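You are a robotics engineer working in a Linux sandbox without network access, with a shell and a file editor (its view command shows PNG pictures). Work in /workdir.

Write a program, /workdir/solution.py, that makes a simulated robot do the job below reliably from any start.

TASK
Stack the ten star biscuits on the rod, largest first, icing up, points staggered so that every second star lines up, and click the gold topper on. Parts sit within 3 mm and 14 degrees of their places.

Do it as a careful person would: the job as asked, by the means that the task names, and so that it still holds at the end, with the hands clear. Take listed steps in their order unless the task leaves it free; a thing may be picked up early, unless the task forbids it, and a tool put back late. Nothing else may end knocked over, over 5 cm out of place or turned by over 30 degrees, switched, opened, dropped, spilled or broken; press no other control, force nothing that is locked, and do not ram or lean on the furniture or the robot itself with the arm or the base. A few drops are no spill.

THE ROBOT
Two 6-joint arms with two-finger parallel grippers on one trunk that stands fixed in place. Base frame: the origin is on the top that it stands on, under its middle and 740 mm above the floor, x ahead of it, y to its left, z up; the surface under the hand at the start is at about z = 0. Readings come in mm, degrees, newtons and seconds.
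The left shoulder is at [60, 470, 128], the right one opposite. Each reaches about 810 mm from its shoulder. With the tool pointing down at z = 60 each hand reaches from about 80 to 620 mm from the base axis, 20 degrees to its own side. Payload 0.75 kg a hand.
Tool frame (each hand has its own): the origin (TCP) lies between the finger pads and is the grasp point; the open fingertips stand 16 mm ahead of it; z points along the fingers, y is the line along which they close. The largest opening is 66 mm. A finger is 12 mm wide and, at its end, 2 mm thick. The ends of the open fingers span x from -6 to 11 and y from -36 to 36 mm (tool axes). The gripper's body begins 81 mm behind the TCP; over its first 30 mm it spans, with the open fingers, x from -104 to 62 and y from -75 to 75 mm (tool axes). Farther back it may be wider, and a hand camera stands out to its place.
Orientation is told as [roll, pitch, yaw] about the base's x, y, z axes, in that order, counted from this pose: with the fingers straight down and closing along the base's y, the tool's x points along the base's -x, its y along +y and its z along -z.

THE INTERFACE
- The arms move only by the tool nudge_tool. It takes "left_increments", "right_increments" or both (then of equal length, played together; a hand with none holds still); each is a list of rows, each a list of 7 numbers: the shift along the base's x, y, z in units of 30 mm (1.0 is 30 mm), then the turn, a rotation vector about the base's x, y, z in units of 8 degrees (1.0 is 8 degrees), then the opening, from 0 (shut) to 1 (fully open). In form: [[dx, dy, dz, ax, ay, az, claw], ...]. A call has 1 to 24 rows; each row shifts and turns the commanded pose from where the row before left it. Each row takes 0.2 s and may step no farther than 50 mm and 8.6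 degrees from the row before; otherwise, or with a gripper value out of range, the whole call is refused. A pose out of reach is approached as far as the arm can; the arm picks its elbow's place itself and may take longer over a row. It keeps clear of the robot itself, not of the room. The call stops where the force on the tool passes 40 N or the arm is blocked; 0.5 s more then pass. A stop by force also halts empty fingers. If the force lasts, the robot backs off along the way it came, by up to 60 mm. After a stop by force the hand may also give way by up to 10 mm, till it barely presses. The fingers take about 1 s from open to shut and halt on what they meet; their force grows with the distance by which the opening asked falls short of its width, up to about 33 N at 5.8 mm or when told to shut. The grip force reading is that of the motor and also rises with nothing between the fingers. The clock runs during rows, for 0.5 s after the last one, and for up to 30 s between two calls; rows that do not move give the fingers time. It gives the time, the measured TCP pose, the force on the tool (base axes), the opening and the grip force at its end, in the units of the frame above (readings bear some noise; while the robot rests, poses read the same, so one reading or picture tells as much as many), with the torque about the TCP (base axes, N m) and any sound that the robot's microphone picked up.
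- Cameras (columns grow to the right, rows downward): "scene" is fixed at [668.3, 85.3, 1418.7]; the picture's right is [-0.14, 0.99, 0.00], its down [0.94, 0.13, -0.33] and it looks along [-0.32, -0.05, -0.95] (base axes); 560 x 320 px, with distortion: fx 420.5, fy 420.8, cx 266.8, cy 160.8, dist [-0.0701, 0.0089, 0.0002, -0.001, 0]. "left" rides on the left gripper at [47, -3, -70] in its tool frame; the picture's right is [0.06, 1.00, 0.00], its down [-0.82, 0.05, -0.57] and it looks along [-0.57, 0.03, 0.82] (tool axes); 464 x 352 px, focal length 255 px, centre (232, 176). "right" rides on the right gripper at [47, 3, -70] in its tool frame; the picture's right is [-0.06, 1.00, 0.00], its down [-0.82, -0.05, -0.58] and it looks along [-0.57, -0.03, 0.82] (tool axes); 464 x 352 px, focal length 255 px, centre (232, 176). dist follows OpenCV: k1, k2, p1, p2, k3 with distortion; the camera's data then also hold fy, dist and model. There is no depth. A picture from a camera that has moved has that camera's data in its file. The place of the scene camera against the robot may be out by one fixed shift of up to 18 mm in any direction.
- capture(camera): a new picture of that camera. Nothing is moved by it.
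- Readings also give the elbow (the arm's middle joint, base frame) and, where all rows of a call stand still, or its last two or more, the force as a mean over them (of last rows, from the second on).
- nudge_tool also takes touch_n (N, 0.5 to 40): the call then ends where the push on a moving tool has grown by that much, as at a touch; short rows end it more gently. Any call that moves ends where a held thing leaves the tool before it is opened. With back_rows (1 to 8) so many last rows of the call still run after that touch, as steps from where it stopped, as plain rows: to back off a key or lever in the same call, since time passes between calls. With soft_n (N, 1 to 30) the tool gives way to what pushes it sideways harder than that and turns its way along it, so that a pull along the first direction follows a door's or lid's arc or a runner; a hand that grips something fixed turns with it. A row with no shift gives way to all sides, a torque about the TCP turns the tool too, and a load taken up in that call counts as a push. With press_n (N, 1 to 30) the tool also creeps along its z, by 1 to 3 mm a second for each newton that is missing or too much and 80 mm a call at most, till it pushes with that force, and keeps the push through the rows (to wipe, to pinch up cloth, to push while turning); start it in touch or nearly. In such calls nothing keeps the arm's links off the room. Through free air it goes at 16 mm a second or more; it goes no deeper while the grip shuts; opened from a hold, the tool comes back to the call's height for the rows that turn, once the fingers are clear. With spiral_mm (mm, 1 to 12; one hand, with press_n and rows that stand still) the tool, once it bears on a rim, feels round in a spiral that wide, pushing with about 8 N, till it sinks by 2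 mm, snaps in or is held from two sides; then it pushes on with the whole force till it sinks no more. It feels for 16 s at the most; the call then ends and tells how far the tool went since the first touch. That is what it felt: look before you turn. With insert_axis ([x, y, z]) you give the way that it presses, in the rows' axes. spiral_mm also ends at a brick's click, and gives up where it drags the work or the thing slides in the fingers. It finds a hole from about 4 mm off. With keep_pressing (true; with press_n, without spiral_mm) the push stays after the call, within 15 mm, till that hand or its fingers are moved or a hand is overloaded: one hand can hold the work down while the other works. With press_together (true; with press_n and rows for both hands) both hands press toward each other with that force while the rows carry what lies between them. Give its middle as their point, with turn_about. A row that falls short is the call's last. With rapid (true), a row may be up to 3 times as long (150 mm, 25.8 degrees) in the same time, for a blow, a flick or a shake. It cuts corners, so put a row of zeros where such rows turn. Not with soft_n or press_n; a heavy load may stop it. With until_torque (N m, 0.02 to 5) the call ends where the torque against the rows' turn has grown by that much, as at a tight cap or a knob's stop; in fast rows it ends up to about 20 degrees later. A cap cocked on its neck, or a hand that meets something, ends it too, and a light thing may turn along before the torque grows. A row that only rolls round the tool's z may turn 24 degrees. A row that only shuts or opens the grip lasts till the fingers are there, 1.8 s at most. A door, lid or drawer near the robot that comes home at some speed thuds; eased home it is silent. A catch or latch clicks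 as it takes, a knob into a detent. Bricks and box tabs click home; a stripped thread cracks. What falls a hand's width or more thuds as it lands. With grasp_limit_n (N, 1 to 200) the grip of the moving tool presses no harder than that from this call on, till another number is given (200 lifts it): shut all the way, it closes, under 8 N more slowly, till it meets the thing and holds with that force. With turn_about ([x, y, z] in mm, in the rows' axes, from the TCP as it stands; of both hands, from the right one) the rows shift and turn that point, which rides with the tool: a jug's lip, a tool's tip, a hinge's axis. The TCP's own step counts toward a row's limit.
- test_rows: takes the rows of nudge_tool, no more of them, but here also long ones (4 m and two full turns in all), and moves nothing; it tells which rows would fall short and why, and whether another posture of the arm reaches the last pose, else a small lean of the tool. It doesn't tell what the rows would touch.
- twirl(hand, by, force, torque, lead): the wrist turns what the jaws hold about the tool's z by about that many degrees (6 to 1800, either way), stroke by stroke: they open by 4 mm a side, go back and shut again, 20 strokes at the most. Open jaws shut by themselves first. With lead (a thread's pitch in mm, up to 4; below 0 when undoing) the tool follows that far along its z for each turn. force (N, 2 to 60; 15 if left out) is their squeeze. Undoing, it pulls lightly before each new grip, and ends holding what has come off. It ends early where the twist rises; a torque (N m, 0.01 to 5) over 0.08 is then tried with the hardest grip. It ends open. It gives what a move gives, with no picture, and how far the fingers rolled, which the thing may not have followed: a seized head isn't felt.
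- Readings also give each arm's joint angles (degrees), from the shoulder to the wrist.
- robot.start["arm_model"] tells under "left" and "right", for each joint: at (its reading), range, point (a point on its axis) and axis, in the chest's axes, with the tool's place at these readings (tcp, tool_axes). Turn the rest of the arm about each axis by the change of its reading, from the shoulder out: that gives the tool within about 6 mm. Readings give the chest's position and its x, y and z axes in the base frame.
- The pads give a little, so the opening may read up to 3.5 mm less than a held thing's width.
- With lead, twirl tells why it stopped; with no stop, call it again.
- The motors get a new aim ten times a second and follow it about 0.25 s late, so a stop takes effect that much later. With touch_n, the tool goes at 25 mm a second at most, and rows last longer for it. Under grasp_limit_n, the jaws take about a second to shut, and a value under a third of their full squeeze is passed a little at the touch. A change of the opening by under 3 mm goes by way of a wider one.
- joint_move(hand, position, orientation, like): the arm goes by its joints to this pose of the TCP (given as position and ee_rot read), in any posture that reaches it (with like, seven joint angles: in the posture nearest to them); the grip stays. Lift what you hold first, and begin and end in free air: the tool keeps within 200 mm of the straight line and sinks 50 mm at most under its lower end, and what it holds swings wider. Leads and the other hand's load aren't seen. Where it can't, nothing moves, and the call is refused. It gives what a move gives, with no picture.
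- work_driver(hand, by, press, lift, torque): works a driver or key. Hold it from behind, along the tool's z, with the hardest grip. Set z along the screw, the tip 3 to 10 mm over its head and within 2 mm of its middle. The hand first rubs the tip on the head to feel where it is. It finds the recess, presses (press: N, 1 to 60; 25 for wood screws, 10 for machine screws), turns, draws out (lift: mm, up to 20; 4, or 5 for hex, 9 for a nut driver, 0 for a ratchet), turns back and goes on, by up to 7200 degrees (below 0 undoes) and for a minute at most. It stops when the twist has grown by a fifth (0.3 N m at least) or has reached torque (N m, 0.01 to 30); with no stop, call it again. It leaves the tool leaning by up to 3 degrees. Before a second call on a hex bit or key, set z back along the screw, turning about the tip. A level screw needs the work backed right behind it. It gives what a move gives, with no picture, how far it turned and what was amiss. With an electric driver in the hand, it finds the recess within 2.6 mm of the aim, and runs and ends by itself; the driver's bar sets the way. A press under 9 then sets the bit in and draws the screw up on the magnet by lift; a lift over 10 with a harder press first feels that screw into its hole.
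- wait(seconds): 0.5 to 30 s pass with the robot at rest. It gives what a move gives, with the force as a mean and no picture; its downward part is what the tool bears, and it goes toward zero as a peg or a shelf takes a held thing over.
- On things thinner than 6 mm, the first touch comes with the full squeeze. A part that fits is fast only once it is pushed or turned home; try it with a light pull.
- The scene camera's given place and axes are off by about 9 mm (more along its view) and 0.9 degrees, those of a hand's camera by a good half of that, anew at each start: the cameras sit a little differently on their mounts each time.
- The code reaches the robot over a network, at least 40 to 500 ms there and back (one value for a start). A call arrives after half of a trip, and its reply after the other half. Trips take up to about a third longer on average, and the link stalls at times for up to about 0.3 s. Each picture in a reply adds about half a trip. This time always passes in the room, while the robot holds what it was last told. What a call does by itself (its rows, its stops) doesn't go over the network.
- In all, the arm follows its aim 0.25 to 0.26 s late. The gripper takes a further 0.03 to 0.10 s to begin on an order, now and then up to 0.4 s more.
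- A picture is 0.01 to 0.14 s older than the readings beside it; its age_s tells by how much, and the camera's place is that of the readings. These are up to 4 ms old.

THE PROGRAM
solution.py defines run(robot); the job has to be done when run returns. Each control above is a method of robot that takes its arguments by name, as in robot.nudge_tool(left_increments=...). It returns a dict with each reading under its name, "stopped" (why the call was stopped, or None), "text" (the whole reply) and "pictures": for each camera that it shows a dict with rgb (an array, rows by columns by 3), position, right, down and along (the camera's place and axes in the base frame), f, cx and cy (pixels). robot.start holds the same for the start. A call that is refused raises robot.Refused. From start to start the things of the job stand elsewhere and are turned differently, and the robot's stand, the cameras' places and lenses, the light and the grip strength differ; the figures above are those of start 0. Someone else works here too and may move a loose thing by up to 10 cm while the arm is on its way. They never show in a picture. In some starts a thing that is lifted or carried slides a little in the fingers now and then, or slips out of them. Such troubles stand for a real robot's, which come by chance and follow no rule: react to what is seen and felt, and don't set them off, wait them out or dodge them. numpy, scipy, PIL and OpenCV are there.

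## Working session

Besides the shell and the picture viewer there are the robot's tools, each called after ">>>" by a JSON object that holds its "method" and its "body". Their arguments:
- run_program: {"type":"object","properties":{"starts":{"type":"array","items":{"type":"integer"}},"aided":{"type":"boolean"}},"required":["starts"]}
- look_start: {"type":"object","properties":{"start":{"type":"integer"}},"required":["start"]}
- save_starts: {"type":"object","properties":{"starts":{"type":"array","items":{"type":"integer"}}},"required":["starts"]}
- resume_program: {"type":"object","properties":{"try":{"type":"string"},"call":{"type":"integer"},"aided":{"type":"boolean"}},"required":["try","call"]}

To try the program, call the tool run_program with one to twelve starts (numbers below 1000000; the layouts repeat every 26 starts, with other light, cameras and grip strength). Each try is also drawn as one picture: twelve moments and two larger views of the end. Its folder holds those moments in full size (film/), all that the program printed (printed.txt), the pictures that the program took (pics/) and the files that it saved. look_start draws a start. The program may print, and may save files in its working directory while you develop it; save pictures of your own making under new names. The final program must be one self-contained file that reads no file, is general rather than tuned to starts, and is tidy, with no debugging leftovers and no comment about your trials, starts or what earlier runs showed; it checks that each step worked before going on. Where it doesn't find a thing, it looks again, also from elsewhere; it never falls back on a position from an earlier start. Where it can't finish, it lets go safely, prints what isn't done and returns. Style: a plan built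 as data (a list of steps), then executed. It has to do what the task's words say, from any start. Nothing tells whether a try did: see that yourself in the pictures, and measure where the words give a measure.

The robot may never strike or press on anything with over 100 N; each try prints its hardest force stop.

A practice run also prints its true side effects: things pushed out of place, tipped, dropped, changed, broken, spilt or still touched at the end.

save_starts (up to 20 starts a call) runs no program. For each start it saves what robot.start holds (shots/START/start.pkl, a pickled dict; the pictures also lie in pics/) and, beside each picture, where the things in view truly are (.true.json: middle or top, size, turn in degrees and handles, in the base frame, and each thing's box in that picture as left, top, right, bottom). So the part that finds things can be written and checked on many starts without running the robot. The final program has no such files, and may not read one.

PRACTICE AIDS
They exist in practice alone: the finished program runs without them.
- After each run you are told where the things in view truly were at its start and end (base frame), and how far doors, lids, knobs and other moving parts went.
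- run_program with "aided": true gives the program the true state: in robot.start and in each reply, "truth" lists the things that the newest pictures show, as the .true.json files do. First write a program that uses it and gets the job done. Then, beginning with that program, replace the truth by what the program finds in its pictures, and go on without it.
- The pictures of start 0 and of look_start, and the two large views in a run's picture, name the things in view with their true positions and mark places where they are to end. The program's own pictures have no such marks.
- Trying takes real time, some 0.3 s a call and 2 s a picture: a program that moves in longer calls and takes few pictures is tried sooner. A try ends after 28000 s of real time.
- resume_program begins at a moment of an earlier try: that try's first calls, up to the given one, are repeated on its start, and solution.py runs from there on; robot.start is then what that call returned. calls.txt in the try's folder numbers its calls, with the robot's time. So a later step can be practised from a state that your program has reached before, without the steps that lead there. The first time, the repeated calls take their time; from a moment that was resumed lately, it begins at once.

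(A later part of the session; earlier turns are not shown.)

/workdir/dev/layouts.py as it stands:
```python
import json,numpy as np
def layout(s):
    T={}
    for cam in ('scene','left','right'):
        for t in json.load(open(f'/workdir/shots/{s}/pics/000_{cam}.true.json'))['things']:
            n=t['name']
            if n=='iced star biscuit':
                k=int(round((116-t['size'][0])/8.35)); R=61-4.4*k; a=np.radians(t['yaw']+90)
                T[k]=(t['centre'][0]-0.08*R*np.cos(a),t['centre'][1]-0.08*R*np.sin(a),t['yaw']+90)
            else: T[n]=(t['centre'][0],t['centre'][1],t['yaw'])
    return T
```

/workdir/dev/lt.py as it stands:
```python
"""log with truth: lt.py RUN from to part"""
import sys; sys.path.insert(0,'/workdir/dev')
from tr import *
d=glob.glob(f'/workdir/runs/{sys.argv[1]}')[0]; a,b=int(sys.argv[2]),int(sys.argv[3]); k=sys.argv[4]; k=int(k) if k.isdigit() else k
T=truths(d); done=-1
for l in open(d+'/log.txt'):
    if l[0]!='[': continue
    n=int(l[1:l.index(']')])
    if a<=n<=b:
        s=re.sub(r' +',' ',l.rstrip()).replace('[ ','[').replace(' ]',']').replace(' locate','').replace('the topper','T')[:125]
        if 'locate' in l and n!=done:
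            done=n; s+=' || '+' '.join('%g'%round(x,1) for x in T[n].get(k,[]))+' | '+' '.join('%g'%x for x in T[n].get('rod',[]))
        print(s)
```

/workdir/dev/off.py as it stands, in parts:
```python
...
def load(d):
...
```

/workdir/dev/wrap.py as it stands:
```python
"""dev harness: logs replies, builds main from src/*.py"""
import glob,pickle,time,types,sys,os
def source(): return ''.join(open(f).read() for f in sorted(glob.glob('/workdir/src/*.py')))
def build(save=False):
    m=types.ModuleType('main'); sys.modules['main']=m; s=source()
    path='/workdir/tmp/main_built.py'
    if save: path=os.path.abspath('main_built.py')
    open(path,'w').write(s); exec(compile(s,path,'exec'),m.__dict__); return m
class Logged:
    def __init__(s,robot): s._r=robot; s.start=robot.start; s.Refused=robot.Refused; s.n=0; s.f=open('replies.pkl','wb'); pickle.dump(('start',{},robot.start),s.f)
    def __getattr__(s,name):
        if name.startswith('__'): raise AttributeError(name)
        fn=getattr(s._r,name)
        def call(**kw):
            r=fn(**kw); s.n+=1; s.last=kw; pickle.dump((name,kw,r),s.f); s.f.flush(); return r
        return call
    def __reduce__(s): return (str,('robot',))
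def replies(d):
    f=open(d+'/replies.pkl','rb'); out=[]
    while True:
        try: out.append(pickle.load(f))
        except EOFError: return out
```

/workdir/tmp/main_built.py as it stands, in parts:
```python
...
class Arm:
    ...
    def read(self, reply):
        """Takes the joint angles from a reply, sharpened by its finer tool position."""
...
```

View /workdir/runs/045_start13/film.png

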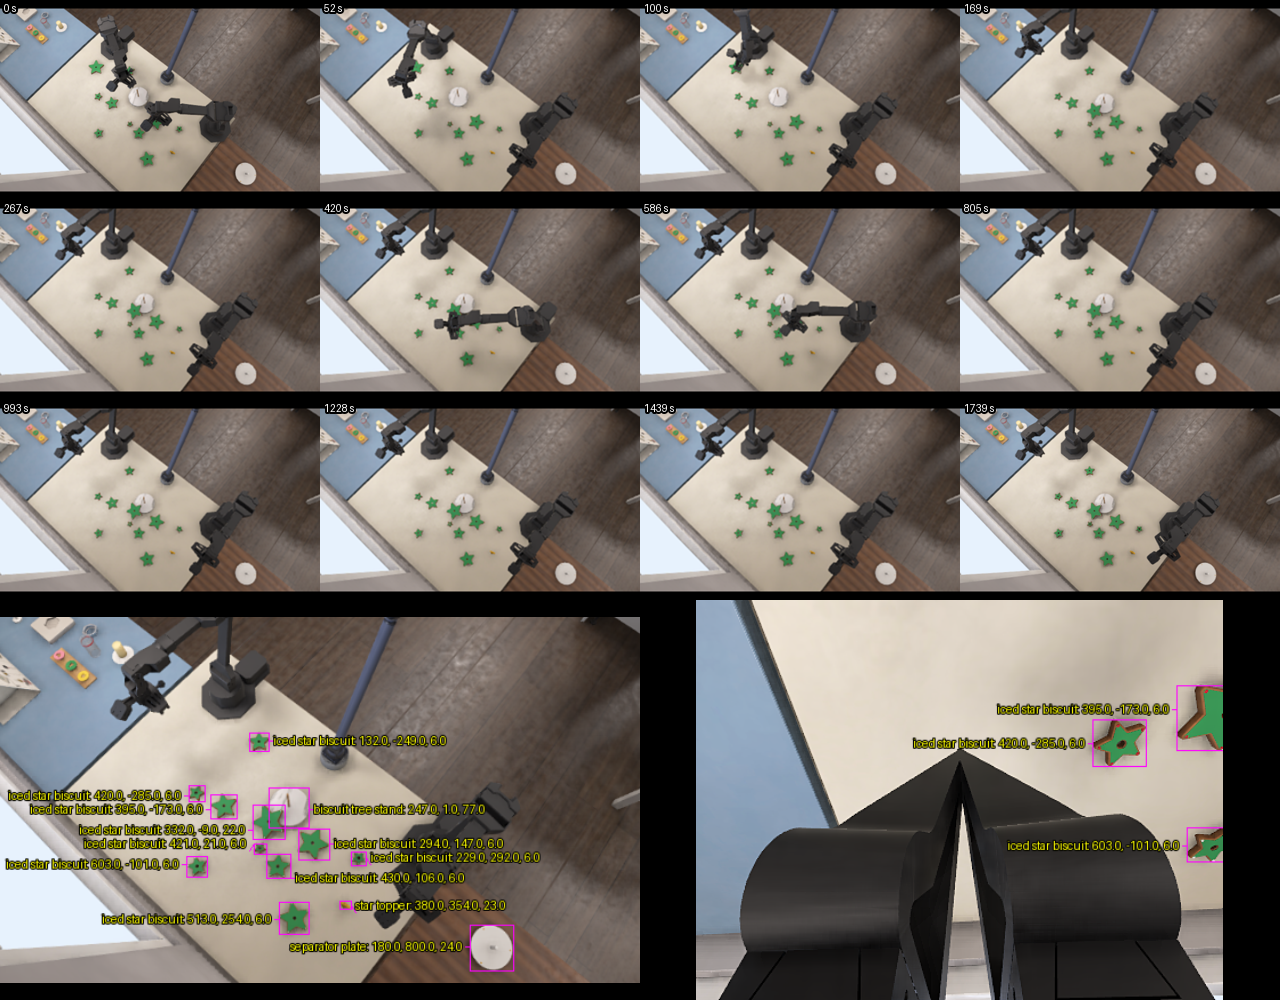

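View /workdir/runs/045_start12/film.png

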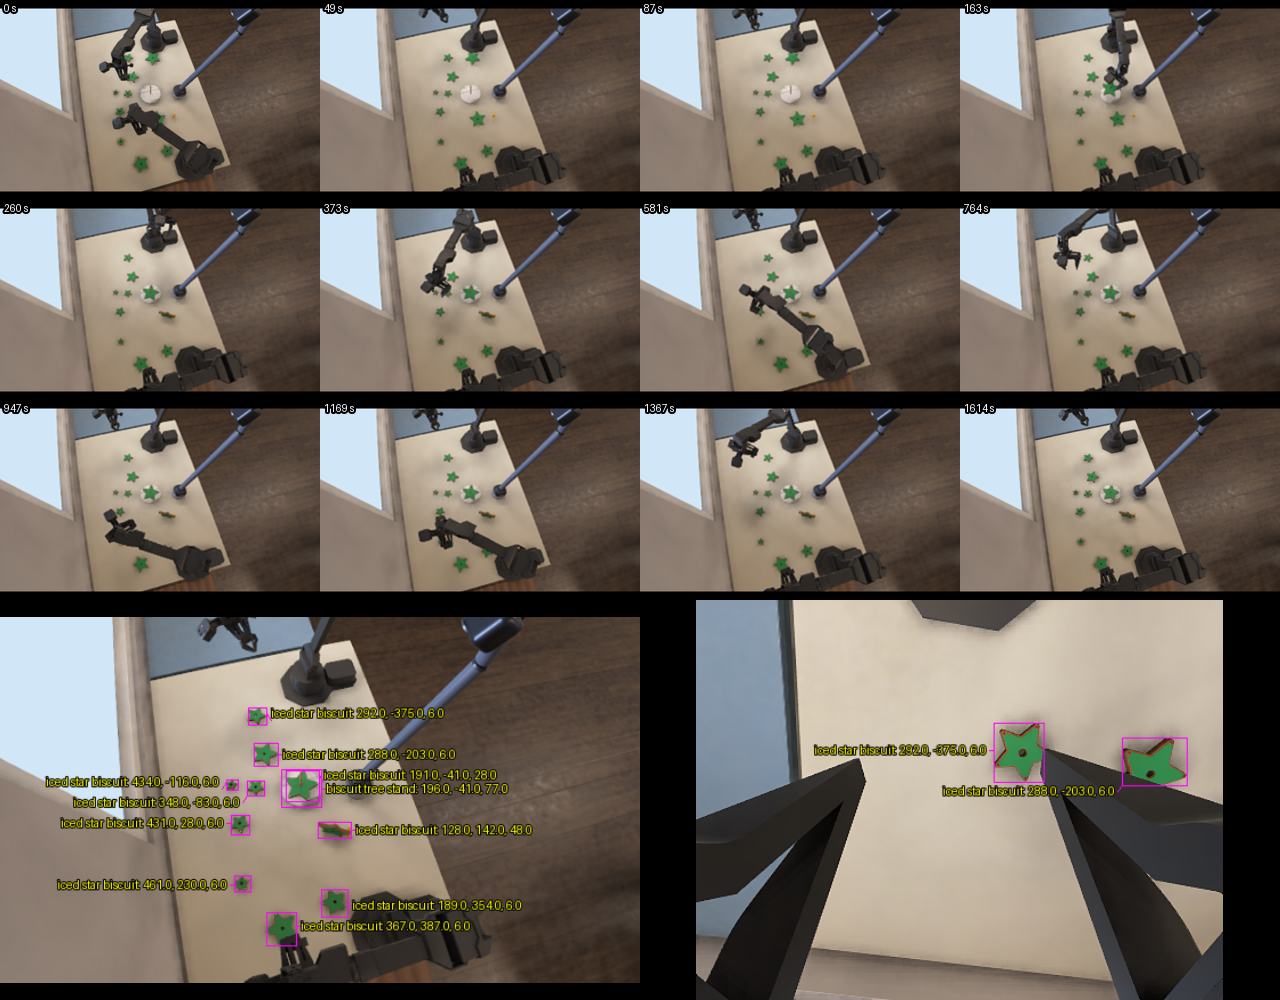

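```bash
cd /workdir; cat > tmp/w1.py <<'E'
import sys; sys.path.insert(0,'/workdir/dev')
from off import *
import glob
for d in sorted(glob.glob('/workdir/runs/0[34]*')):
    try: L=open(d+'/log.txt').read()
    except: continue
    if 'left the tool' not in L and 'not in the hand' not in L: continue
    f=open(d+'/replies.pkl','rb'); i=-1; hist=[]; gripped=None
    while True:
        try: name,kw,r=pickle.load(f)
        except EOFError: break
        i+=1
        if name!='nudge_tool': continue
        side='left' if 'left_increments' in kw else 'right'
        if 'grasp_limit_n' in kw: gripped=(i,r['clock'],r[side+'_position'],r[side+'_gripper_width'])
        if r['stopped'] and 'left the tool' in r['stopped']:
            print(d[14:],i,'t since grip %.1f'%(r['clock']-gripped[1]),'from',gripped[2],'w',gripped[3],'at',r[side+'_position'],r[side+'_wrist_force'],r['stopped'][:20],len(kw[side+'_increments']),r.get('heard'))
            if '045_start13' in d:
                p=np.array(hist[-1][1]); print(' before',hist[-2:]); print((p+np.cumsum(np.array(kw[side+'_increments'])[:,:3],0)*30).round()); print(r['text'])
        hist.append((r['clock'],r[side+'_position']))
E
python3 tmp/w1.py; ls runs/045_start13 runs/045_start13/film; grep -c . runs/045_start13/calls.txt; sed -n 68,75p runs/045_start13/calls.txt | cut -c1-200
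```

```text
043_start0 190 t since grip 3.1 from [450.4, -253.6, 20.8] w 52.1 at [451.3, -251.7, 69.0] [-2.5, -1.7, 0.5] stopped in row 9 (ri 9 None
043_start3 267 t since grip 230.4 from [193.9, -117.9, 19.7] w 65.8 at [381.8, -172.5, 221.3] [2.0, 0.5, 1.1] stopped in row 11 (r 11 thud
043_start6 72 t since grip 3.1 from [68.6, -305.5, 27.2] w 65.8 at [72.6, -306.2, 71.8] [1.8, 1.8, 1.7] stopped in row 9 (ri 9 None
043_start6 73 t since grip 3.9 from [68.6, -305.5, 27.2] w 65.8 at [72.6, -306.2, 71.7] [-0.6, -1.1, -2.3] stopped in row 1 (ri 2 None
045_start12 123 t since grip 6.2 from [183.2, 132.3, 17.5] w 61.0 at [190.8, 126.4, 218.0] [-3.4, -23.3, -9.8] stopped in row 10 (r 18 None
045_start13 71 t since grip 12.2 from [258.5, -433.5, 24.4] w 65.0 at [304.9, -32.2, 185.0] [-4.4, -6.2, -5.8] stopped in row 12 (r 12 thud
 before [(116.8, [257.3, -432.5, 68.7]), (123.4, [315.5, -169.4, 210.6])]
[[ 316. -152.  210.]
 [ 315. -135.  209.]
 [ 315. -118.  208.]
 [ 314. -102.  207.]
 [ 312.  -85.  206.]
 [ 311.  -69.  205.]
 [ 309.  -52.  204.]
 [ 307.  -39.  203.]
 [ 306.  -33.  203.]
 [ 304.  -35.  193.]
 [ 304.  -36.  184.]
 [ 304.  -36.  179.]]
clock: 126.6
left_position: [323.4, 469.5, 245.5]
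left_ee_rot: [0.6, 0.9, 0.7]
left_wrist_force: [0.1, 0.0, 0.6]
left_moment: [-0.03, 0.0, 0.03]
left_gripper_width: 65.9
left_grip_force: 0.1
left_joint angles: [0.5, -17.4, 0.0, 104.9, -0.6, 93.5, 1.2]
left_elbow: [28.1, 469.5, 431.1]
right_position: [304.9, -32.2, 185.0]
right_ee_rot: [1.9, -24.7, 103.8]
right_wrist_force: [-4.4, -6.2, -5.8]
right_moment: [0.26, -0.18, -0.11]
right_gripper_width: 9.3
right_grip_force: 0.1
right_joint angles: [52.9, 18.3, 0.0, 77.0, 21.3, 71.3, -55.9]
right_elbow: [150.2, -349.4, 390.6]
right joints allow a turn about the tool's z of: [230.0, -120.0]
chest position: [0.2, -0.0, 127.9]
chest axes: [[1.0, 0.0, 0.0], [0.0, 1.0, 0.0], [0.0, 0.0, 1.0]]
heard: thud
stopped in row 12 (right hand): the held thing left the tool; the commanded pose is now the measured one
runs/045_start13:
calls.txt
ck0.pkl
ck1.pkl
ck99.pkl
film
film.png
follow.pkl
log.txt
main_built.py
pics
printed.txt
replies.pkl
solution.py
truths.pkl

runs/045_start13/film:
00_0s.png
01_52s.png
02_100s.png
03_169s.png
04_267s.png
05_420s.png
06_586s.png
07_805s.png
08_993s.png
09_1228s.png
10_1439s.png
11_1739s.png
866
68 116.8 s nudge_tool
69 116.9 s capture
70 123.4 s nudge_tool
71 126.6 s nudge_tool
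72 127.6 s nudge_tool
73 129.8 s nudge_tool
74 131.6 s nudge_tool
75 133.6 s nudge_tool
```

```bash
cd /workdir; python3 dev/lt.py 045_start16 497 560 top | cut -c1-175
```

```text
[497] star 10 [288.6 -30.2 131.8 0.4 0.8 27.1] 0.70 in hand [30.2 -0.6 -74.8 1. -10.6 -71.9] w 38.7 || 303 163 23 82 0 | 290 -28 77 -88 0
[497] === step 11 crown []
[497] choose T left [304.41 161.19 0.87 -0.04 -0.46 -97.08] lean 16 cost 2.1
[500] T [303.6 159.7 -1.7 0.9 -0.1 -97.9] 0.88 in hand [20.1 1.8 -100.2 0.5 -7.6 -1.1] w 65.6 || 303 163 23 82 0 | 290 -28 77 -88 0
[501] glide z=58.8 err [-0.4 -1.8 0.2 -0.4 0.3 0.1] F [2.5 -1.7 6.3]
[502] T [303.6 159. -1.6 1.3 0. -97.8] 0.76 in hand [10.9 2.2 -59.7 0.2 -6.9 -0.] w 39.8 || 303 163 23 82 0 | 290 -28 77 -88 0
[503] glide z=40.4 err [-0.5 -0.8 -1.1 0. -0.1 -0.2] F [0.3 -1.7 5.4]
[504] plunge 0.0 err [-0.9 -0.8 -0.1 -0. -0.1 -0.3] F [1.4 -0.9 5.4]
[505] grip 0.0 -> 9.4 25.2
[506] glide z=85.2 err [0. -0.3 1.7 0.1 -0.3 -0.2] F [-1.3 0.9 -9.1]
[507] T [302.8 159.8 47.9 -0.3 0.1 -97.9] 0.76 in hand [6.9 0. -38.4 -0.3 -7.9 0.5] w 9.4 || 303 164 71 82 0 | 290 -28 77 -88 0
[509] T [251.8 -47.1 161.4 4.5 1.1 -59.8] 0.75 in hand [5.4 0.1 -39.3 -0.1 -4.1 0.6] w 9.4 || 251 -46 182 120 2 | 290 -28 77 -88 0
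[511] T [324.2 4.4 174.1 0.4 -0.4 -59.7] 0.70 in hand [5.3 0.2 -39.2 0.6 -4.2 0.5] w 9.4 || 323 8 195 120 4 | 290 -28 77 -88 0
[511] rod [290.18 -30.02 153.44] share [0.92 1.]
[512] glide z=208.3 err [2.2 1.1 -6.2 0.2 0.3 -0.] F [-2.1 6.1 -0.1]
[513] T [291.7 -29.9 162.3 -0.3 0.2 -59.8] 0.62 in hand [5. 0.3 -39.6 0.3 -3.2 0.8] w 9.4 || 291 -27 184 120 5 | 290 -28 77 -88 0
[513] rod [286.24 -25.96 151.78] share [0.78]
[513] LINEUP [290.18 -30.02 153.44] 0
[513] TROUBLE T does not go onto the rod
[514] grip 0.0 -> 9.4 24.7
[515] T [292.4 -31. 162.3 -0.6 0.1 -59.8] 0.65 in hand [5. 0.2 -39.6 0.2 -3.1 0.8] w 9.4 || 291 -28 184 120 6 | 290 -28 77 -88 0
[516] glide z=214.8 err [-0.1 -0. -7.2 0.1 0.5 0.1] F [-8.4 18.7 -8.2]
[517] T [292.5 -31.3 168.1 -0.9 0.1 -59.9] 0.67 in hand [5.4 0.2 -39.3 -0.1 -4. 0.6] w 9.4 || 291 -28 189 120 5 | 290 -28 77 -88 0
[519] T [259. -59.2 174. -1.1 -0.7 -60.] 0.79 in hand [5.7 0.2 -39.5 -0.1 -5.4 0.7] w 9.4 || 258 -56 195 120 4 | 290 -28 77 -88 0
[521] T [334.5 -12.6 163.1 3.2 2.6 -60.3] 0.36 in hand [4. -0.2 -39.1 -0.6 -1.5 0.4] w 9.2 || 334 -11 181 120 6 | 290 -28 77 -88 0
[521] T [337.1 -16.4 157.1 -0.2 -0.5 -59.8] 0.88 in hand [9.2 0.3 -44.7 0.4 -6. 0.9] w 9.2
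[521] rod [290.44 -30.1 153.04] share [0.81 0.97]
[522] glide z=213.1 err [3. 0.6 3. 0. -0.8 0.3] F [10.4 -21. 6.6]
[523] T [289.3 -27.3 176.9 1.7 2. -60.3] 0.38 in hand [4. -0.1 -39. -0.4 -1.1 0.4] w 9.2 || 289 -25 195 120 8 | 290 -28 77 -88 0
[523] T [291.9 -31.3 171.1 -2.5 -1.1 -59.6] 0.84 in hand [9.1 0.3 -44.4 0.3 -6.3 1.] w 9.2
[523] rod [287.57 -27.85 152.26] share [0.86]
[523] LINEUP [290.44 -30.1 153.04] 0
[523] TROUBLE T does not go onto the rod
[524] grip 0.0 -> 9.2 25.3
[525] T [289.1 -27.1 177. 1.4 2. -60.4] 0.42 in hand [4. -0.2 -39. -0.6 -1.4 0.3] w 9.2 || 289 -25 195 120 8 | 290 -28 77 -88 0
[525] T [291.6 -30.9 171.5 -2.7 -1.2 -59.5] 0.82 in hand [8.9 0.2 -44.2 0.2 -6.6 1.2] w 9.2
[525] choose T left [300. 80. 0. 0. 0. -60.] lean 16 cost 1.0
[527] T [295.6 83.5 52.8 4.2 2.9 -61.1] 0.53 in hand [3.9 -0.4 -39.2 -0.2 -1.1 0.4] w 9.2 || 296 85 71 119 6 | 290 -28 77 -88 0
[528] glide z=47.4 err [-4.7 -0.6 -1.1 -0.2 0.3 0.2] F [1.9 -1.9 5.7]
[529] plunge 1.0 err [-2. -0.2 6.2 -0.2 -0.8 0.2] F [-4.3 7.6 11.3]
[530] grip 40.0 -> 40.2 0.2
[531] glide z=61.5 err [1.8 0.3 2.4 0.1 -0.2 -0.] F [-1. 2.2 -8.2]
[532] glide z=105.1 err [2.9 1. 3.3 0.2 -0.8 0.5] F [5.8 -8.8 -4.8]
[532] TROUBLE T has to be gripped anew
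[533] glide z=124.2 err [1.1 -0.6 -0.9 -0.3 0.2 -0.1] F [-0.7 0.4 -8.5]
[534] glide z=164.3 err [3.9 1.3 3.4 0.1 -0.6 0.5] F [-0.5 0.7 -8.6]
[534] choose T left [298.82 81.59 6.2 0. 0. -59.77] lean 16 cost 1.0
[536] T [301.7 77.8 -0.2 0.3 -0.1 -59.3] 0.86 in hand [21.1 -0.2 -113.9 0.3 -7.5 0.4] w 66.0 || 301 81 23 121 0 | 290 -28 77 -88 0
[537] glide z=60.3 err [-1. -1.9 -2.2 -0.1 0.1 -0.] F [2.7 -3. 5.8]
[538] T [302.1 77.4 -1.4 0.8 0.4 -58.9] 0.95 in hand [11.1 2.1 -58.6 0.1 -7.2 0.4] w 40.3 || 301 81 23 121 0 | 290 -28 77 -88 0
[539] glide z=40.7 err [0.3 -0.6 1.1 -0.1 -0.1 -0.1] F [2. -3.1 5.6]
[540] plunge 0.0 err [0.1 -0.5 0.1 -0.1 0.1 0.1] F [1.4 0.6 4.3]
[541] grip 0.0 -> 9.3 25.0
[542] glide z=85.0 err [2. -0.2 2.5 0.1 -0. 0.1] F [-0.6 1.7 -8.1]
[543] T [301.8 76.5 50. 1. -0.3 -58.8] 0.86 in hand [5.1 0. -37.1 0.8 -7.4 0.] w 9.3 || 301 79 72 122 0 | 290 -28 77 -88 0
[545] T [250.1 -44.4 166.6 6.5 3.8 -59.8] 0.37 in hand [2.1 -0.1 -37.5 0.5 0. -0.] w 9.1 || 251 -45 184 121 2 | 290 -28 77 -88 0
[545] T [252.6 -47.9 161. 0.2 0.1 -59.4] 0.88 in hand [7. 0.3 -42.5 0.6 -7.3 0.3] w 9.1
[547] T [327. 0.5 177.5 5.8 3.4 -60.4] 0.45 in hand [2.1 -0.1 -37.5 0.6 -0.3 0.] w 9.1 || 328 1 195 120 2 | 290 -28 77 -88 0
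[547] T [329.5 -3.2 171.6 -0.1 0.2 -59.8] 0.90 in hand [7.3 0.3 -42.8 0.4 -7. 0.6] w 9.1
[547] rod [290.39 -29.94 153.46] share [0.92 1.]
[548] glide z=212.0 err [-1.5 0.6 0.6 0.1 0. 0.2] F [10.3 -21. 7.6]
[549] T [286.2 -22.1 175.3 8.5 4.5 -60.5] 0.35 in hand [0.5 -0.2 -37.4 0.7 4.2 0.] w 9.1 || 287 -23 192 120 4 | 290 -28 77 -88 0
[549] T [289.2 -26.5 169.8 -1.2 -0.8 -59.7] 0.75 in hand [6.3 0.3 -42.4 0.5 -6.8 0.7] w 9.1
[549] rod [286.48 -22.96 154.82] share [0.81]
[549] LINEUP [290.39 -29.94 153.46] 0
[549] TROUBLE T does not go onto the rod
[550] grip 0.0 -> 9.1 25.3
[551] T [286. -21.9 175.3 8.9 4.8 -60.6] 0.33 in hand [0.4 -0.1 -37.3 0.6 4.7 -0.1] w 9.1 || 287 -23 192 120 4 | 290 -28 77 -88 0
[551] T [289. -26.3 169.9 -1.3 -0.7 -59.5] 0.75 in hand [6.1 0.3 -42.2 0.5 -6.9 0.9] w 9.1
[551] choose T left [300. 80. 0. 0. 0. -60.] lean 16 cost 1.0
[553] T [295.7 88.5 51.6 5. 2.5 -61.3] 0.47 in hand [2.4 -0.1 -37.8 0.7 -1.3 0.1] w 9.1 || 297 89 69 119 2 | 290 -28 77 -88 0
[553] T [297.7 85.1 46.3 -0.3 -0.1 -60.6] 0.90 in hand [7. -0. -42.7 0.4 -7.2 0.6] w 9.1
[554] glide z=51.4 err [0.9 0.9 -0.9 -0.1 -0. 0.3] F [2.9 -3.7 5.6]
[555] plunge 1.0 err [1.5 0.5 -0. -0.1 -0.2 0.4] F [-1.9 2.8 5.6]
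[556] grip 40.0 -> 40.1 0.1
[557] glide z=59.1 err [0.7 -0.6 0.6 0.1 0. 0.] F [-0.6 2. -8.9]
[558] glide z=102.7 err [1.6 0.6 2.3 -0. -0.1 0.] F [-1.9 0.6 -8.5]
[558] TROUBLE T has to be gripped anew
[559] glide z=121.0 err [4.4 -0.7 3.5 0.1 -0.7 -0.] F [0.8 1.6 -9.]
[560] glide z=167.2 err [5.3 0.1 4.5 0.2 -0.8 -0.1] F [-1. 1. -8.2]
[560] choose T left [301.21 78.94 -0.01 0. 0. -59.6] lean 16 cost 1.0
```

```bash
cd /workdir; grep -E "^0| T " tmp/tr45.txt | cut -c1-250 | head -34
```

```text
045_start1
  521 T L ok (0.3 0.1 18.0 p-0|-0.9 0.5 17) (-0.6 -0.2 -2.4 p-0|0.0 0.0 -2) (-0.3 -0.3 -5.6 p0|0.9 -0.5 -6)
045_start11
  500 T L ok (-2.0 0.7 15.2 p-14|-1.7 1.0 14) (-0.4 0.4 -1.2 p-13|0.9 -0.5 -3) (-0.3 0.3 -7.4 p-14|0.9 -0.5 -9)
045_start12
045_start13
045_start14
  459 T L ok (-2.1 -1.2 11.0 p-8|-1.9 -1.2 10) (-0.9 -0.3 -4.1 p-8|-0.5 -0.9 -6) (-0.9 -0.3 -4.1 p-8|-0.5 -0.9 -6) (-0.8 -0.2 -7.9 p-8|0.0 0.0 -10)
045_start15
  491 T L ok (-2.4 -1.4 17.1 p-12|-2.7 -0.7 13) (-1.9 -0.5 -4.0 p-12|-0.9 0.5 -9) (-2.3 -0.7 -5.1 p-11|-0.9 0.5 -10)
  518 T L ok (-4.0 -0.5 15.8 p-16|-3.1 0.6 16) (-0.5 -0.1 -4.2 p-16|0.5 0.9 -5) (-0.5 -0.1 -4.2 p-16|0.5 0.9 -6) (-0.8 0.1 -8.8 p-17|0.5 0.9 -10)
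045_start16
045_start17
  608 T L NO (1.9 1.6 16.2 p-9|-0.7 1.2 16) (-1.3 0.6 -1.4 p-4|-1.0 0.3 -2)
  619 T L NO (-1.4 0.7 16.6 p-9|-5.1 0.3 17) (-2.9 -0.7 -0.6 p-4|-4.1 0.1 -1)
  627 T L NO (2.3 -0.9 13.8 p-9|-1.2 -0.7 14) (-0.1 -0.1 -2.9 p-4|-1.0 0.3 -3)
  638 T L NO (0.7 -3.1 15.1 p-9|-2.9 -3.4 15) (-1.4 -1.5 -1.1 p-4|-2.4 -1.4 -1)
  649 T L NO (0.8 -0.1 13.2 p-9|-2.2 -0.4 13) (-2.0 1.4 -0.7 p-5|-3.9 1.0 -1)
  661 T L NO (-2.8 0.2 15.4 p-9|-6.3 -0.4 16) (-3.5 0.8 -0.1 p-5|-4.8 1.3 0)
  679 T L NO (1.9 0.8 17.9 p-8|0.0 0.0 19) (0.5 -0.5 -2.1 p-5|1.0 -0.3 -1)
  690 T L NO (3.3 1.3 13.7 p-9|-0.7 1.2 15) (-0.2 1.1 -2.3 p-5|-0.7 1.2 -1)
  702 T L NO (-3.3 -1.4 16.8 p-9|-6.6 -1.3 18) (-3.4 -1.1 -1.4 p-4|-4.4 -0.9 0)
  711 T L NO (-1.4 1.5 14.6 p-9|-4.8 1.3 16) (-2.9 1.0 -1.5 p-5|-3.9 1.0 0)
  723 T L NO (2.2 -0.1 14.2 p-9|-1.2 -0.7 16) (0.1 -1.5 -2.5 p-5|-1.5 -1.7 -1)
  736 T L NO (4.3 -2.4 15.3 p-9|0.5 -2.2 17) (1.4 0.4 -2.2 p-5|0.3 1.0 -1)
  757 T L NO (-5.9 3.1 16.0 p-7|-7.5 3.0 17) (-3.2 -0.2 0.1 p-5|-3.2 -0.2 0) (-4.8 0.2 0.3 p-4|-4.1 0.1 0)
  768 T L NO (1.1 0.4 16.8 p-10|-3.2 -0.2 17) (-2.0 0.1 -1.6 p-4|-3.2 -0.2 -1)
  778 T L NO (-0.3 4.0 13.7 p-9|-3.1 3.9 14) (-1.9 1.3 -1.2 p-4|-2.6 1.7 -1)
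  794 T L NO (-1.7 0.7 12.1 p-8|-4.1 0.1 12) (-1.8 -2.2 -0.8 p-4|-2.7 -2.4 -1)
  807 T L NO (-2.9 0.1 13.9 p-8|-6.3 -0.4 14) (-4.7 1.1 -0.3 p-5|-5.8 1.6 0)
  820 T L NO (-2.2 -2.8 14.0 p-9|-5.9 -2.6 14) (-4.3 -2.4 -0.5 p-4|-4.9 -2.8 0)
  836 T L NO (1.4 -1.4 16.0 p-9|-0.5 -1.9 17) (1.1 -1.2 -2.0 p-5|1.7 -1.5 -1)
  847 T L NO (2.3 1.1 15.9 p-9|-0.7 1.2 17) (0.8 1.2 -1.8 p-5|0.3 1.0 -1)
  856 T L NO (-1.8 1.4 15.1 p-10|-4.8 1.3 16) (-2.7 2.5 -1.2 p-5|-3.4 3.0 0)
```

```bash
cd /workdir; grep -E "^0|NO" tmp/tr45.txt | grep -v " T " | cut -c1-250; python3 dev/lt.py 045_start15 490 500 top | cut -c1-175;  python3 dev/lt.py 045_start7 455 480 top | cut -c1-175; python3 dev/lt.py 045_start16 145 152 2 | cut -c1-175
```

```text
045_start1
  344 7 L NO (-1.8 0.6 18.3 p-7|-2.3 -0.0 19) (-0.3 -0.6 -2.5 p-12|-1.8 -1.4 -2)
  355 7 L NO (-2.5 -1.5 11.4 p-12|-3.2 -1.8 12) (-1.0 -0.1 -2.4 p-15|-1.4 -0.5 -2)
  372 7 L NO (-0.7 -0.1 9.7 p-15|-1.4 -0.5 10) (1.4 -0.3 -2.2 p-16|0.9 -0.5 -2) (1.4 -0.1 -2.2 p-16|0.9 -0.5 -2) (1.3 -0.1 -2.4 p-16|0.9 -0.5 -2)
045_start11
  388 9 L NO (-1.1 1.2 14.7 p-7|0.9 1.1 14) (-0.1 -0.2 -1.8 p-7|2.2 -0.4 -2) (0.2 -0.2 -1.2 p-11|0.8 -0.2 -2)
  430 10 R NO (-2.5 0.5 15.7 p-7|-1.4 -0.1 14) (0.2 -0.0 -0.8 p-7|0.8 -0.3 -2) (0.0 -0.1 -0.9 p-7|0.8 -0.3 -2)
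045_start12
045_start13
045_start14
045_start15
  376 8 R NO (-2.8 -1.7 18.4 p-9|-1.2 -2.7 18) (0.5 -0.7 -0.6 p-9|1.1 -0.6 -1) (0.4 0.3 -1.5 p-9|0.7 0.3 -2) (-0.3 -0.2 -1.6 p-10|1.1 -0.6 -7)
045_start16
  484 10 R NO (-0.8 2.4 11.9 p-7|0.6 2.1 10) (-0.5 -0.5 -0.7 p-7|0.1 -0.8 -2) (-0.7 -0.4 -0.5 p-9|0.1 -0.8 -2)
045_start17
  97 1 R NO (-0.1 2.9 14.2 p3|0.1 2.2 15) (-0.2 -0.9 -3.1 p3|0.3 -0.9 -2) (0.1 -0.8 -3.1 p3|0.3 -0.9 -2) (0.8 -0.5 -2.5 p0|-0.7 -0.7 -2)
  163 2 L NO (0.1 0.3 15.5 p6|-0.3 -0.0 16) (-0.6 -0.0 -2.5 p6|-0.3 -0.0 -2) (-0.6 -0.0 -2.7 p3|-0.3 -0.0 -2)
  172 2 L NO (-2.7 -3.0 14.8 p1|-2.0 -3.7 15) (-1.7 -0.1 -1.7 p-2|-2.4 -0.6 -1)
  186 2 L NO (-0.4 0.5 13.4 p-2|-0.3 -0.0 14) (1.6 -0.1 -1.7 p-2|2.7 -0.7 -1) (1.9 -0.0 -1.7 p-2|1.7 -0.4 -1) (3.5 -0.1 -0.8 p-7|2.7 -0.7 0)
  199 2 L NO (1.2 -0.0 10.7 p-8|0.5 -1.2 11) (0.4 -1.2 -1.1 p-10|-0.5 -1.0 -1) (0.3 -0.5 -2.0 p-14|-0.5 -1.0 -2)
  330 5 L NO (-0.1 -0.9 25.7 p-0|-1.4 -0.5 27) (0.5 -1.0 -2.9 p-0|0.0 -0.5 -2) (0.7 -0.8 -3.2 p-0|0.0 -0.5 -2) (1.1 -0.7 -3.3 p-0|0.0 -0.5 -2) (1.8 -1.3 -2.2 p-11|0.1 -0.5 -2)
  418 7 L NO (0.0 1.8 16.3 p-0|-0.9 1.2 17) (-0.6 -0.0 -1.5 p-0|-1.0 -0.2 -1) (-0.5 0.1 -2.8 p-2|-1.0 -0.2 -2) (0.2 0.4 -4.0 p-12|-1.0 -0.2 -4)
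  432 7 L NO (-3.1 1.4 8.3 p-12|-3.0 0.6 9) (-0.5 -0.6 -2.2 p-12|-0.3 -0.9 -2) (0.0 -0.3 -2.6 p-15|-0.3 -0.9 -2)
  450 7 L NO (1.1 0.1 16.6 p-15|0.5 -0.2 17) (1.5 0.3 -2.0 p-15|1.9 -0.3 -2) (1.6 0.1 -2.1 p-16|1.9 -0.3 -2) (1.4 0.1 -2.2 p-16|1.8 -0.3 -2)
  563 10 R NO (-2.3 0.8 14.8 p-6|-0.4 0.2 13) (0.5 0.1 0.2 p-11|0.9 -0.3 -1)
045_start7
045_start9
  211 4 R NO (-0.8 1.1 15.4 p-0|-1.6 0.4 15) (-1.3 -0.1 -2.0 p-3|-1.2 -0.5 -2)
[490] HEARD snap
[490] plunge 4.5 err [-1.6 -0.6 -5.3 0.3 1.1 0.4] F [-0.8 1. 11.5]
[491] T [287.4 33.8 147.3 2.1 0.8 -59.4] 0.79 in hand [7.3 -0.2 -37.6 -0.2 -11.1 1.] w 8.7 || 287 32 166 -61 4 | 287 31 77 101 0
[491] PROBE T left True
[492] grip 40.0 -> 39.7 0.0
[493] glide z=201.4 err [-0. -0.9 -0.2 -0.2 0.1 -0.5] F [-7.7 13.7 -7.5]
[494] glide z=245.4 err [-0.3 0.1 -1.8 0. 0.6 0.] F [0.3 1.6 -8.7]
[495] T [287.7 32.8 143.9 -3.2 -1.4 121.9] 0.93 in hand [31.7 -0.2 -95. -0.9 -17.5 -177.1] w 39.7 || 287 32 166 -60 4 | 287 31 77 101 0
[495] TROUBLE T has come loose
[495] choose T left [287.4 33.84 147.26 0. 0. -59.39] lean 8 cost 0.0
[497] T [287.2 32.7 146.3 -1.9 -0.5 -60.9] 0.87 in hand [25.4 0.8 -99.9 -0.4 -17.9 -1.6] w 66.0 || 287 32 166 -60 4 | 287 31 77 101 0
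[498] glide z=206.9 err [-1.4 0.8 2.6 -0.1 0. 0.4] F [9.6 -19.6 7.]
[499] T [288.4 31.9 142.9 -1.4 -0.3 -59.] 0.93 in hand [19.8 -0. -63.6 -0.3 -17.4 1.6] w 39.8 || 287 32 166 -60 4 | 287 31 77 101 0
[500] glide z=184.9 err [-1.5 2.2 -0.9 0.2 -0.2 -0.1] F [2.4 -2.2 5.8]
[455] T [265.2 84.4 162.8 0.5 0. -59.5] 0.89 in hand [11.4 0.5 -34.1 0.7 -25.4 1.5] w 9.1 || 259 84 185 119 1 | 293 103 77 -4 0
[457] T [337.3 130.5 170.5 0.2 0.2 -60.4] 0.75 in hand [11.6 0.1 -34. 0.7 -25.5 0.8] w 9.1 || 332 131 193 119 1 | 293 103 77 -4 0
[457] rod [298.69 103.24 153.85] share [0.86 0.92]
[458] glide z=204.7 err [-0.3 0.9 -0.1 0.2 -0.2 0.1] F [9.1 -14.3 3.7]
[459] T [298.2 105.8 168.9 -0.8 -0.3 -59.6] 0.85 in hand [11. 0. -34.2 0.2 -24.1 1.1] w 9.1 || 292 106 191 119 1 | 293 103 77 -4 0
[459] rod [298.69 103.24 153.] share [0.]
[459] LINEUP [298.69 103.24 153.85] 0
[460] plunge -5.5 err [-1.1 0.2 5.4 -0.2 0.1 0.4] F [0.7 -1.1 5.5]
[461] centre err [-0.9 0. 4.8 -0.1 0.2 0.2] q [57. 16. 76. -1. 90. -6.]
[462] plunge -1.0 err [0.3 -0.1 -0.2 -0.1 0.5 0.2] F [0.8 -0.4 4.1]
[462] centre err [0.3 -0.1 -0.2 -0.1 0.5 0.2] q [57. 16. 76. -1. 89. -6.]
[463] plunge 2.5 err [0.1 -0.1 -2.4 -0.1 0.8 0.2] F [0.7 -1.3 5.9]
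[464] T [298.4 103.5 151.4 0.7 1.2 -59.3] 0.82 in hand [11. -0. -34.2 -0.4 -23.8 1.7] w 9.1 || 293 103 174 119 0 | 293 103 77 -4 0
[465] plunge 4.5 err [-0.1 -0.1 -6.1 -0.2 1.3 0.2] F [-0.9 -0.2 4.2]
[466] T [298.3 103.7 147.8 1.2 1.5 -59.4] 0.82 in hand [10.9 -0. -34.2 -0.4 -23.7 1.6] w 9.1 || 293 103 170 119 1 | 293 103 77 -4 0
[466] PROBE T left True
[467] T [298.3 103.7 147.8 1.4 1. -60.1] 0.79 in hand [10.9 -0. -34.2 0.1 -23.8 0.8] w 9.1 || 293 103 170 119 1 | 293 103 77 -4 0
[468] plunge 8.0 err [-0.2 -0.1 -8.7 -0.2 2.1 -0.1] F [-0.5 1.3 5.9]
[469] T [298.3 103.8 145.2 1.9 1.1 -60.5] 0.80 in hand [10.8 -0. -34.1 0.3 -23.7 0.4] w 9.1 || 293 103 167 119 1 | 293 103 77 -4 0
[470] plunge 9.5 err [-0.3 -0.4 -9.5 -0.1 2.2 -0.5] F [-5. 6.8 3.2]
[471] T [298. 103.6 144.3 1.7 1.1 -60.5] 0.74 in hand [10.8 -0. -34.1 0.3 -23.8 0.3] w 9.1 || 293 103 166 119 1 | 293 103 77 -4 0
[472] plunge 11.0 err [-0.2 -0.4 -9.6 -0.1 2.1 -0.5] F [3.8 -5.3 14.5]
[473] T [298. 103.6 144.2 1.7 1.6 -59.7] 0.85 in hand [10.9 -0. -34.2 -0.2 -23.6 1.3] w 9.1 || 293 103 166 119 1 | 293 103 77 -4 0
[474] plunge 12.5 err [-0.2 -0.4 -9.6 -0.6 2.3 0.3] F [-2.7 3.3 10.4]
[475] T [298.1 103.6 144.3 1.6 1.7 -59.4] 0.88 in hand [10.9 -0. -34.1 -0.3 -23.7 1.6] w 9.1 || 293 103 166 119 1 | 293 103 77 -4 0
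[476] plunge 14.0 err [-0.3 -0.3 -9.7 -0.7 2.2 0.6] F [3.4 -5.6 20.9]
[477] T [298.1 103.6 144.3 1.7 1.1 -60.5] 0.77 in hand [10.8 -0. -34. 0.3 -23.9 0.4] w 9.1 || 293 103 166 119 1 | 293 103 77 -4 0
[478] plunge 15.5 err [-0.4 -0.3 -9.6 -0.1 2.2 -0.6] F [-7.4 10.9 11.4]
[479] HEARD pop
[479] glide z=210.3 err [0.4 0.1 -6.8 0. 1.1 -0.1] F [-5.2 7.6 -4.1]
[480] T [298.4 103.4 168.2 2.4 2.3 -59.7] 0.66 in hand [11. 0. -34. -0.4 -23.9 1.5] w 9.1 || 293 103 190 119 2 | 293 103 77 -4 0
[480] choose T left [340. 0. 0. 0. 0. -60.] lean 0 cost 1.1
[146] star 2 [215.5 -14.8 172.2 -0.4 0. 98.5] 1.00 in hand [16.2 0.2 -23. 0.4 5.9 0.7] w 61.6 || 374 387.1 6 256 0 | 290 -28 77 -88 0
[146] rod [289.03 -29.14 152.92] share [1. 0.48]
[151] TROUBLE the rod is not where it was
[152] grip 0.0 -> 61.6 24.6
```

```bash
cd /workdir; cat > tmp/w2.py <<'E'
import sys,pickle,glob
for d in sorted(glob.glob('/workdir/runs/045*')):
    f=open(d+'/replies.pkl','rb'); i=-1; o=[]
    while True:
        try: name,kw,r=pickle.load(f)
        except EOFError: break
        i+=1
        if 'heard' in r or 'heard' in r.get('text',''): o.append((i,name[:5],r.get('heard'),[l for l in r['text'].split('\n') if 'heard' in l and l!='heard: %s'%r.get('heard')]))
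        if d.endswith('start7') and i in (469,470): print(r['text'][-300:],list(r))
    print(d[14:],o)
E
python3 tmp/w2.py
```

```text
045_start1 [(527, 'nudge', 'snap', [])]
045_start11 [(502, 'nudge', 'snap', [])]
045_start12 []
045_start13 [(71, 'nudge', 'thud', [])]
045_start14 [(458, 'nudge', 'snap', [])]
045_start15 [(490, 'nudge', 'snap', []), (492, 'nudge', 'pop', []), (502, 'nudge', 'snap', []), (503, 'nudge', 'pop', []), (517, 'nudge', 'snap', [])]
045_start16 []
045_start17 []
taken ['stopped', 'text', 'taken', 'truth', 'pictures']
dth: 38.7
right_grip_force: 0.0
right_joint angles: [-0.7, -19.8, 0.0, 104.5, 0.6, 94.4, -1.0]
right_elbow: [13.0, -468.1, 429.5]
left joints allow a turn about the tool's z of: [160.0, -180.0]
chest position: [-0.1, -0.2, 127.9]
chest axes: [[1.0, 0.0, 0.0001], [0.0, 1.0, 0.0], [-0.0001, 0.0, 1.0]] ['stopped', 'text', 'clock', 'left_position', 'left_ee_rot', 'left_wrist_force', 'left_moment', 'left_gripper_width', 'left_grip_force', 'left_joint angles', 'left_elbow', 'right_position', 'right_ee_rot', 'right_wrist_force', 'right_moment', 'right_gripper_width', 'right_grip_force', 'right_joint angles', 'right_elbow', "left joints allow a turn about the tool's z of", 'chest position', 'chest axes', 'truth', 'pictures']
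045_start7 [(479, 'nudge', 'pop', []), (513, 'nudge', 'snap', [])]
045_start9 [(489, 'nudge', 'snap', [])]
```

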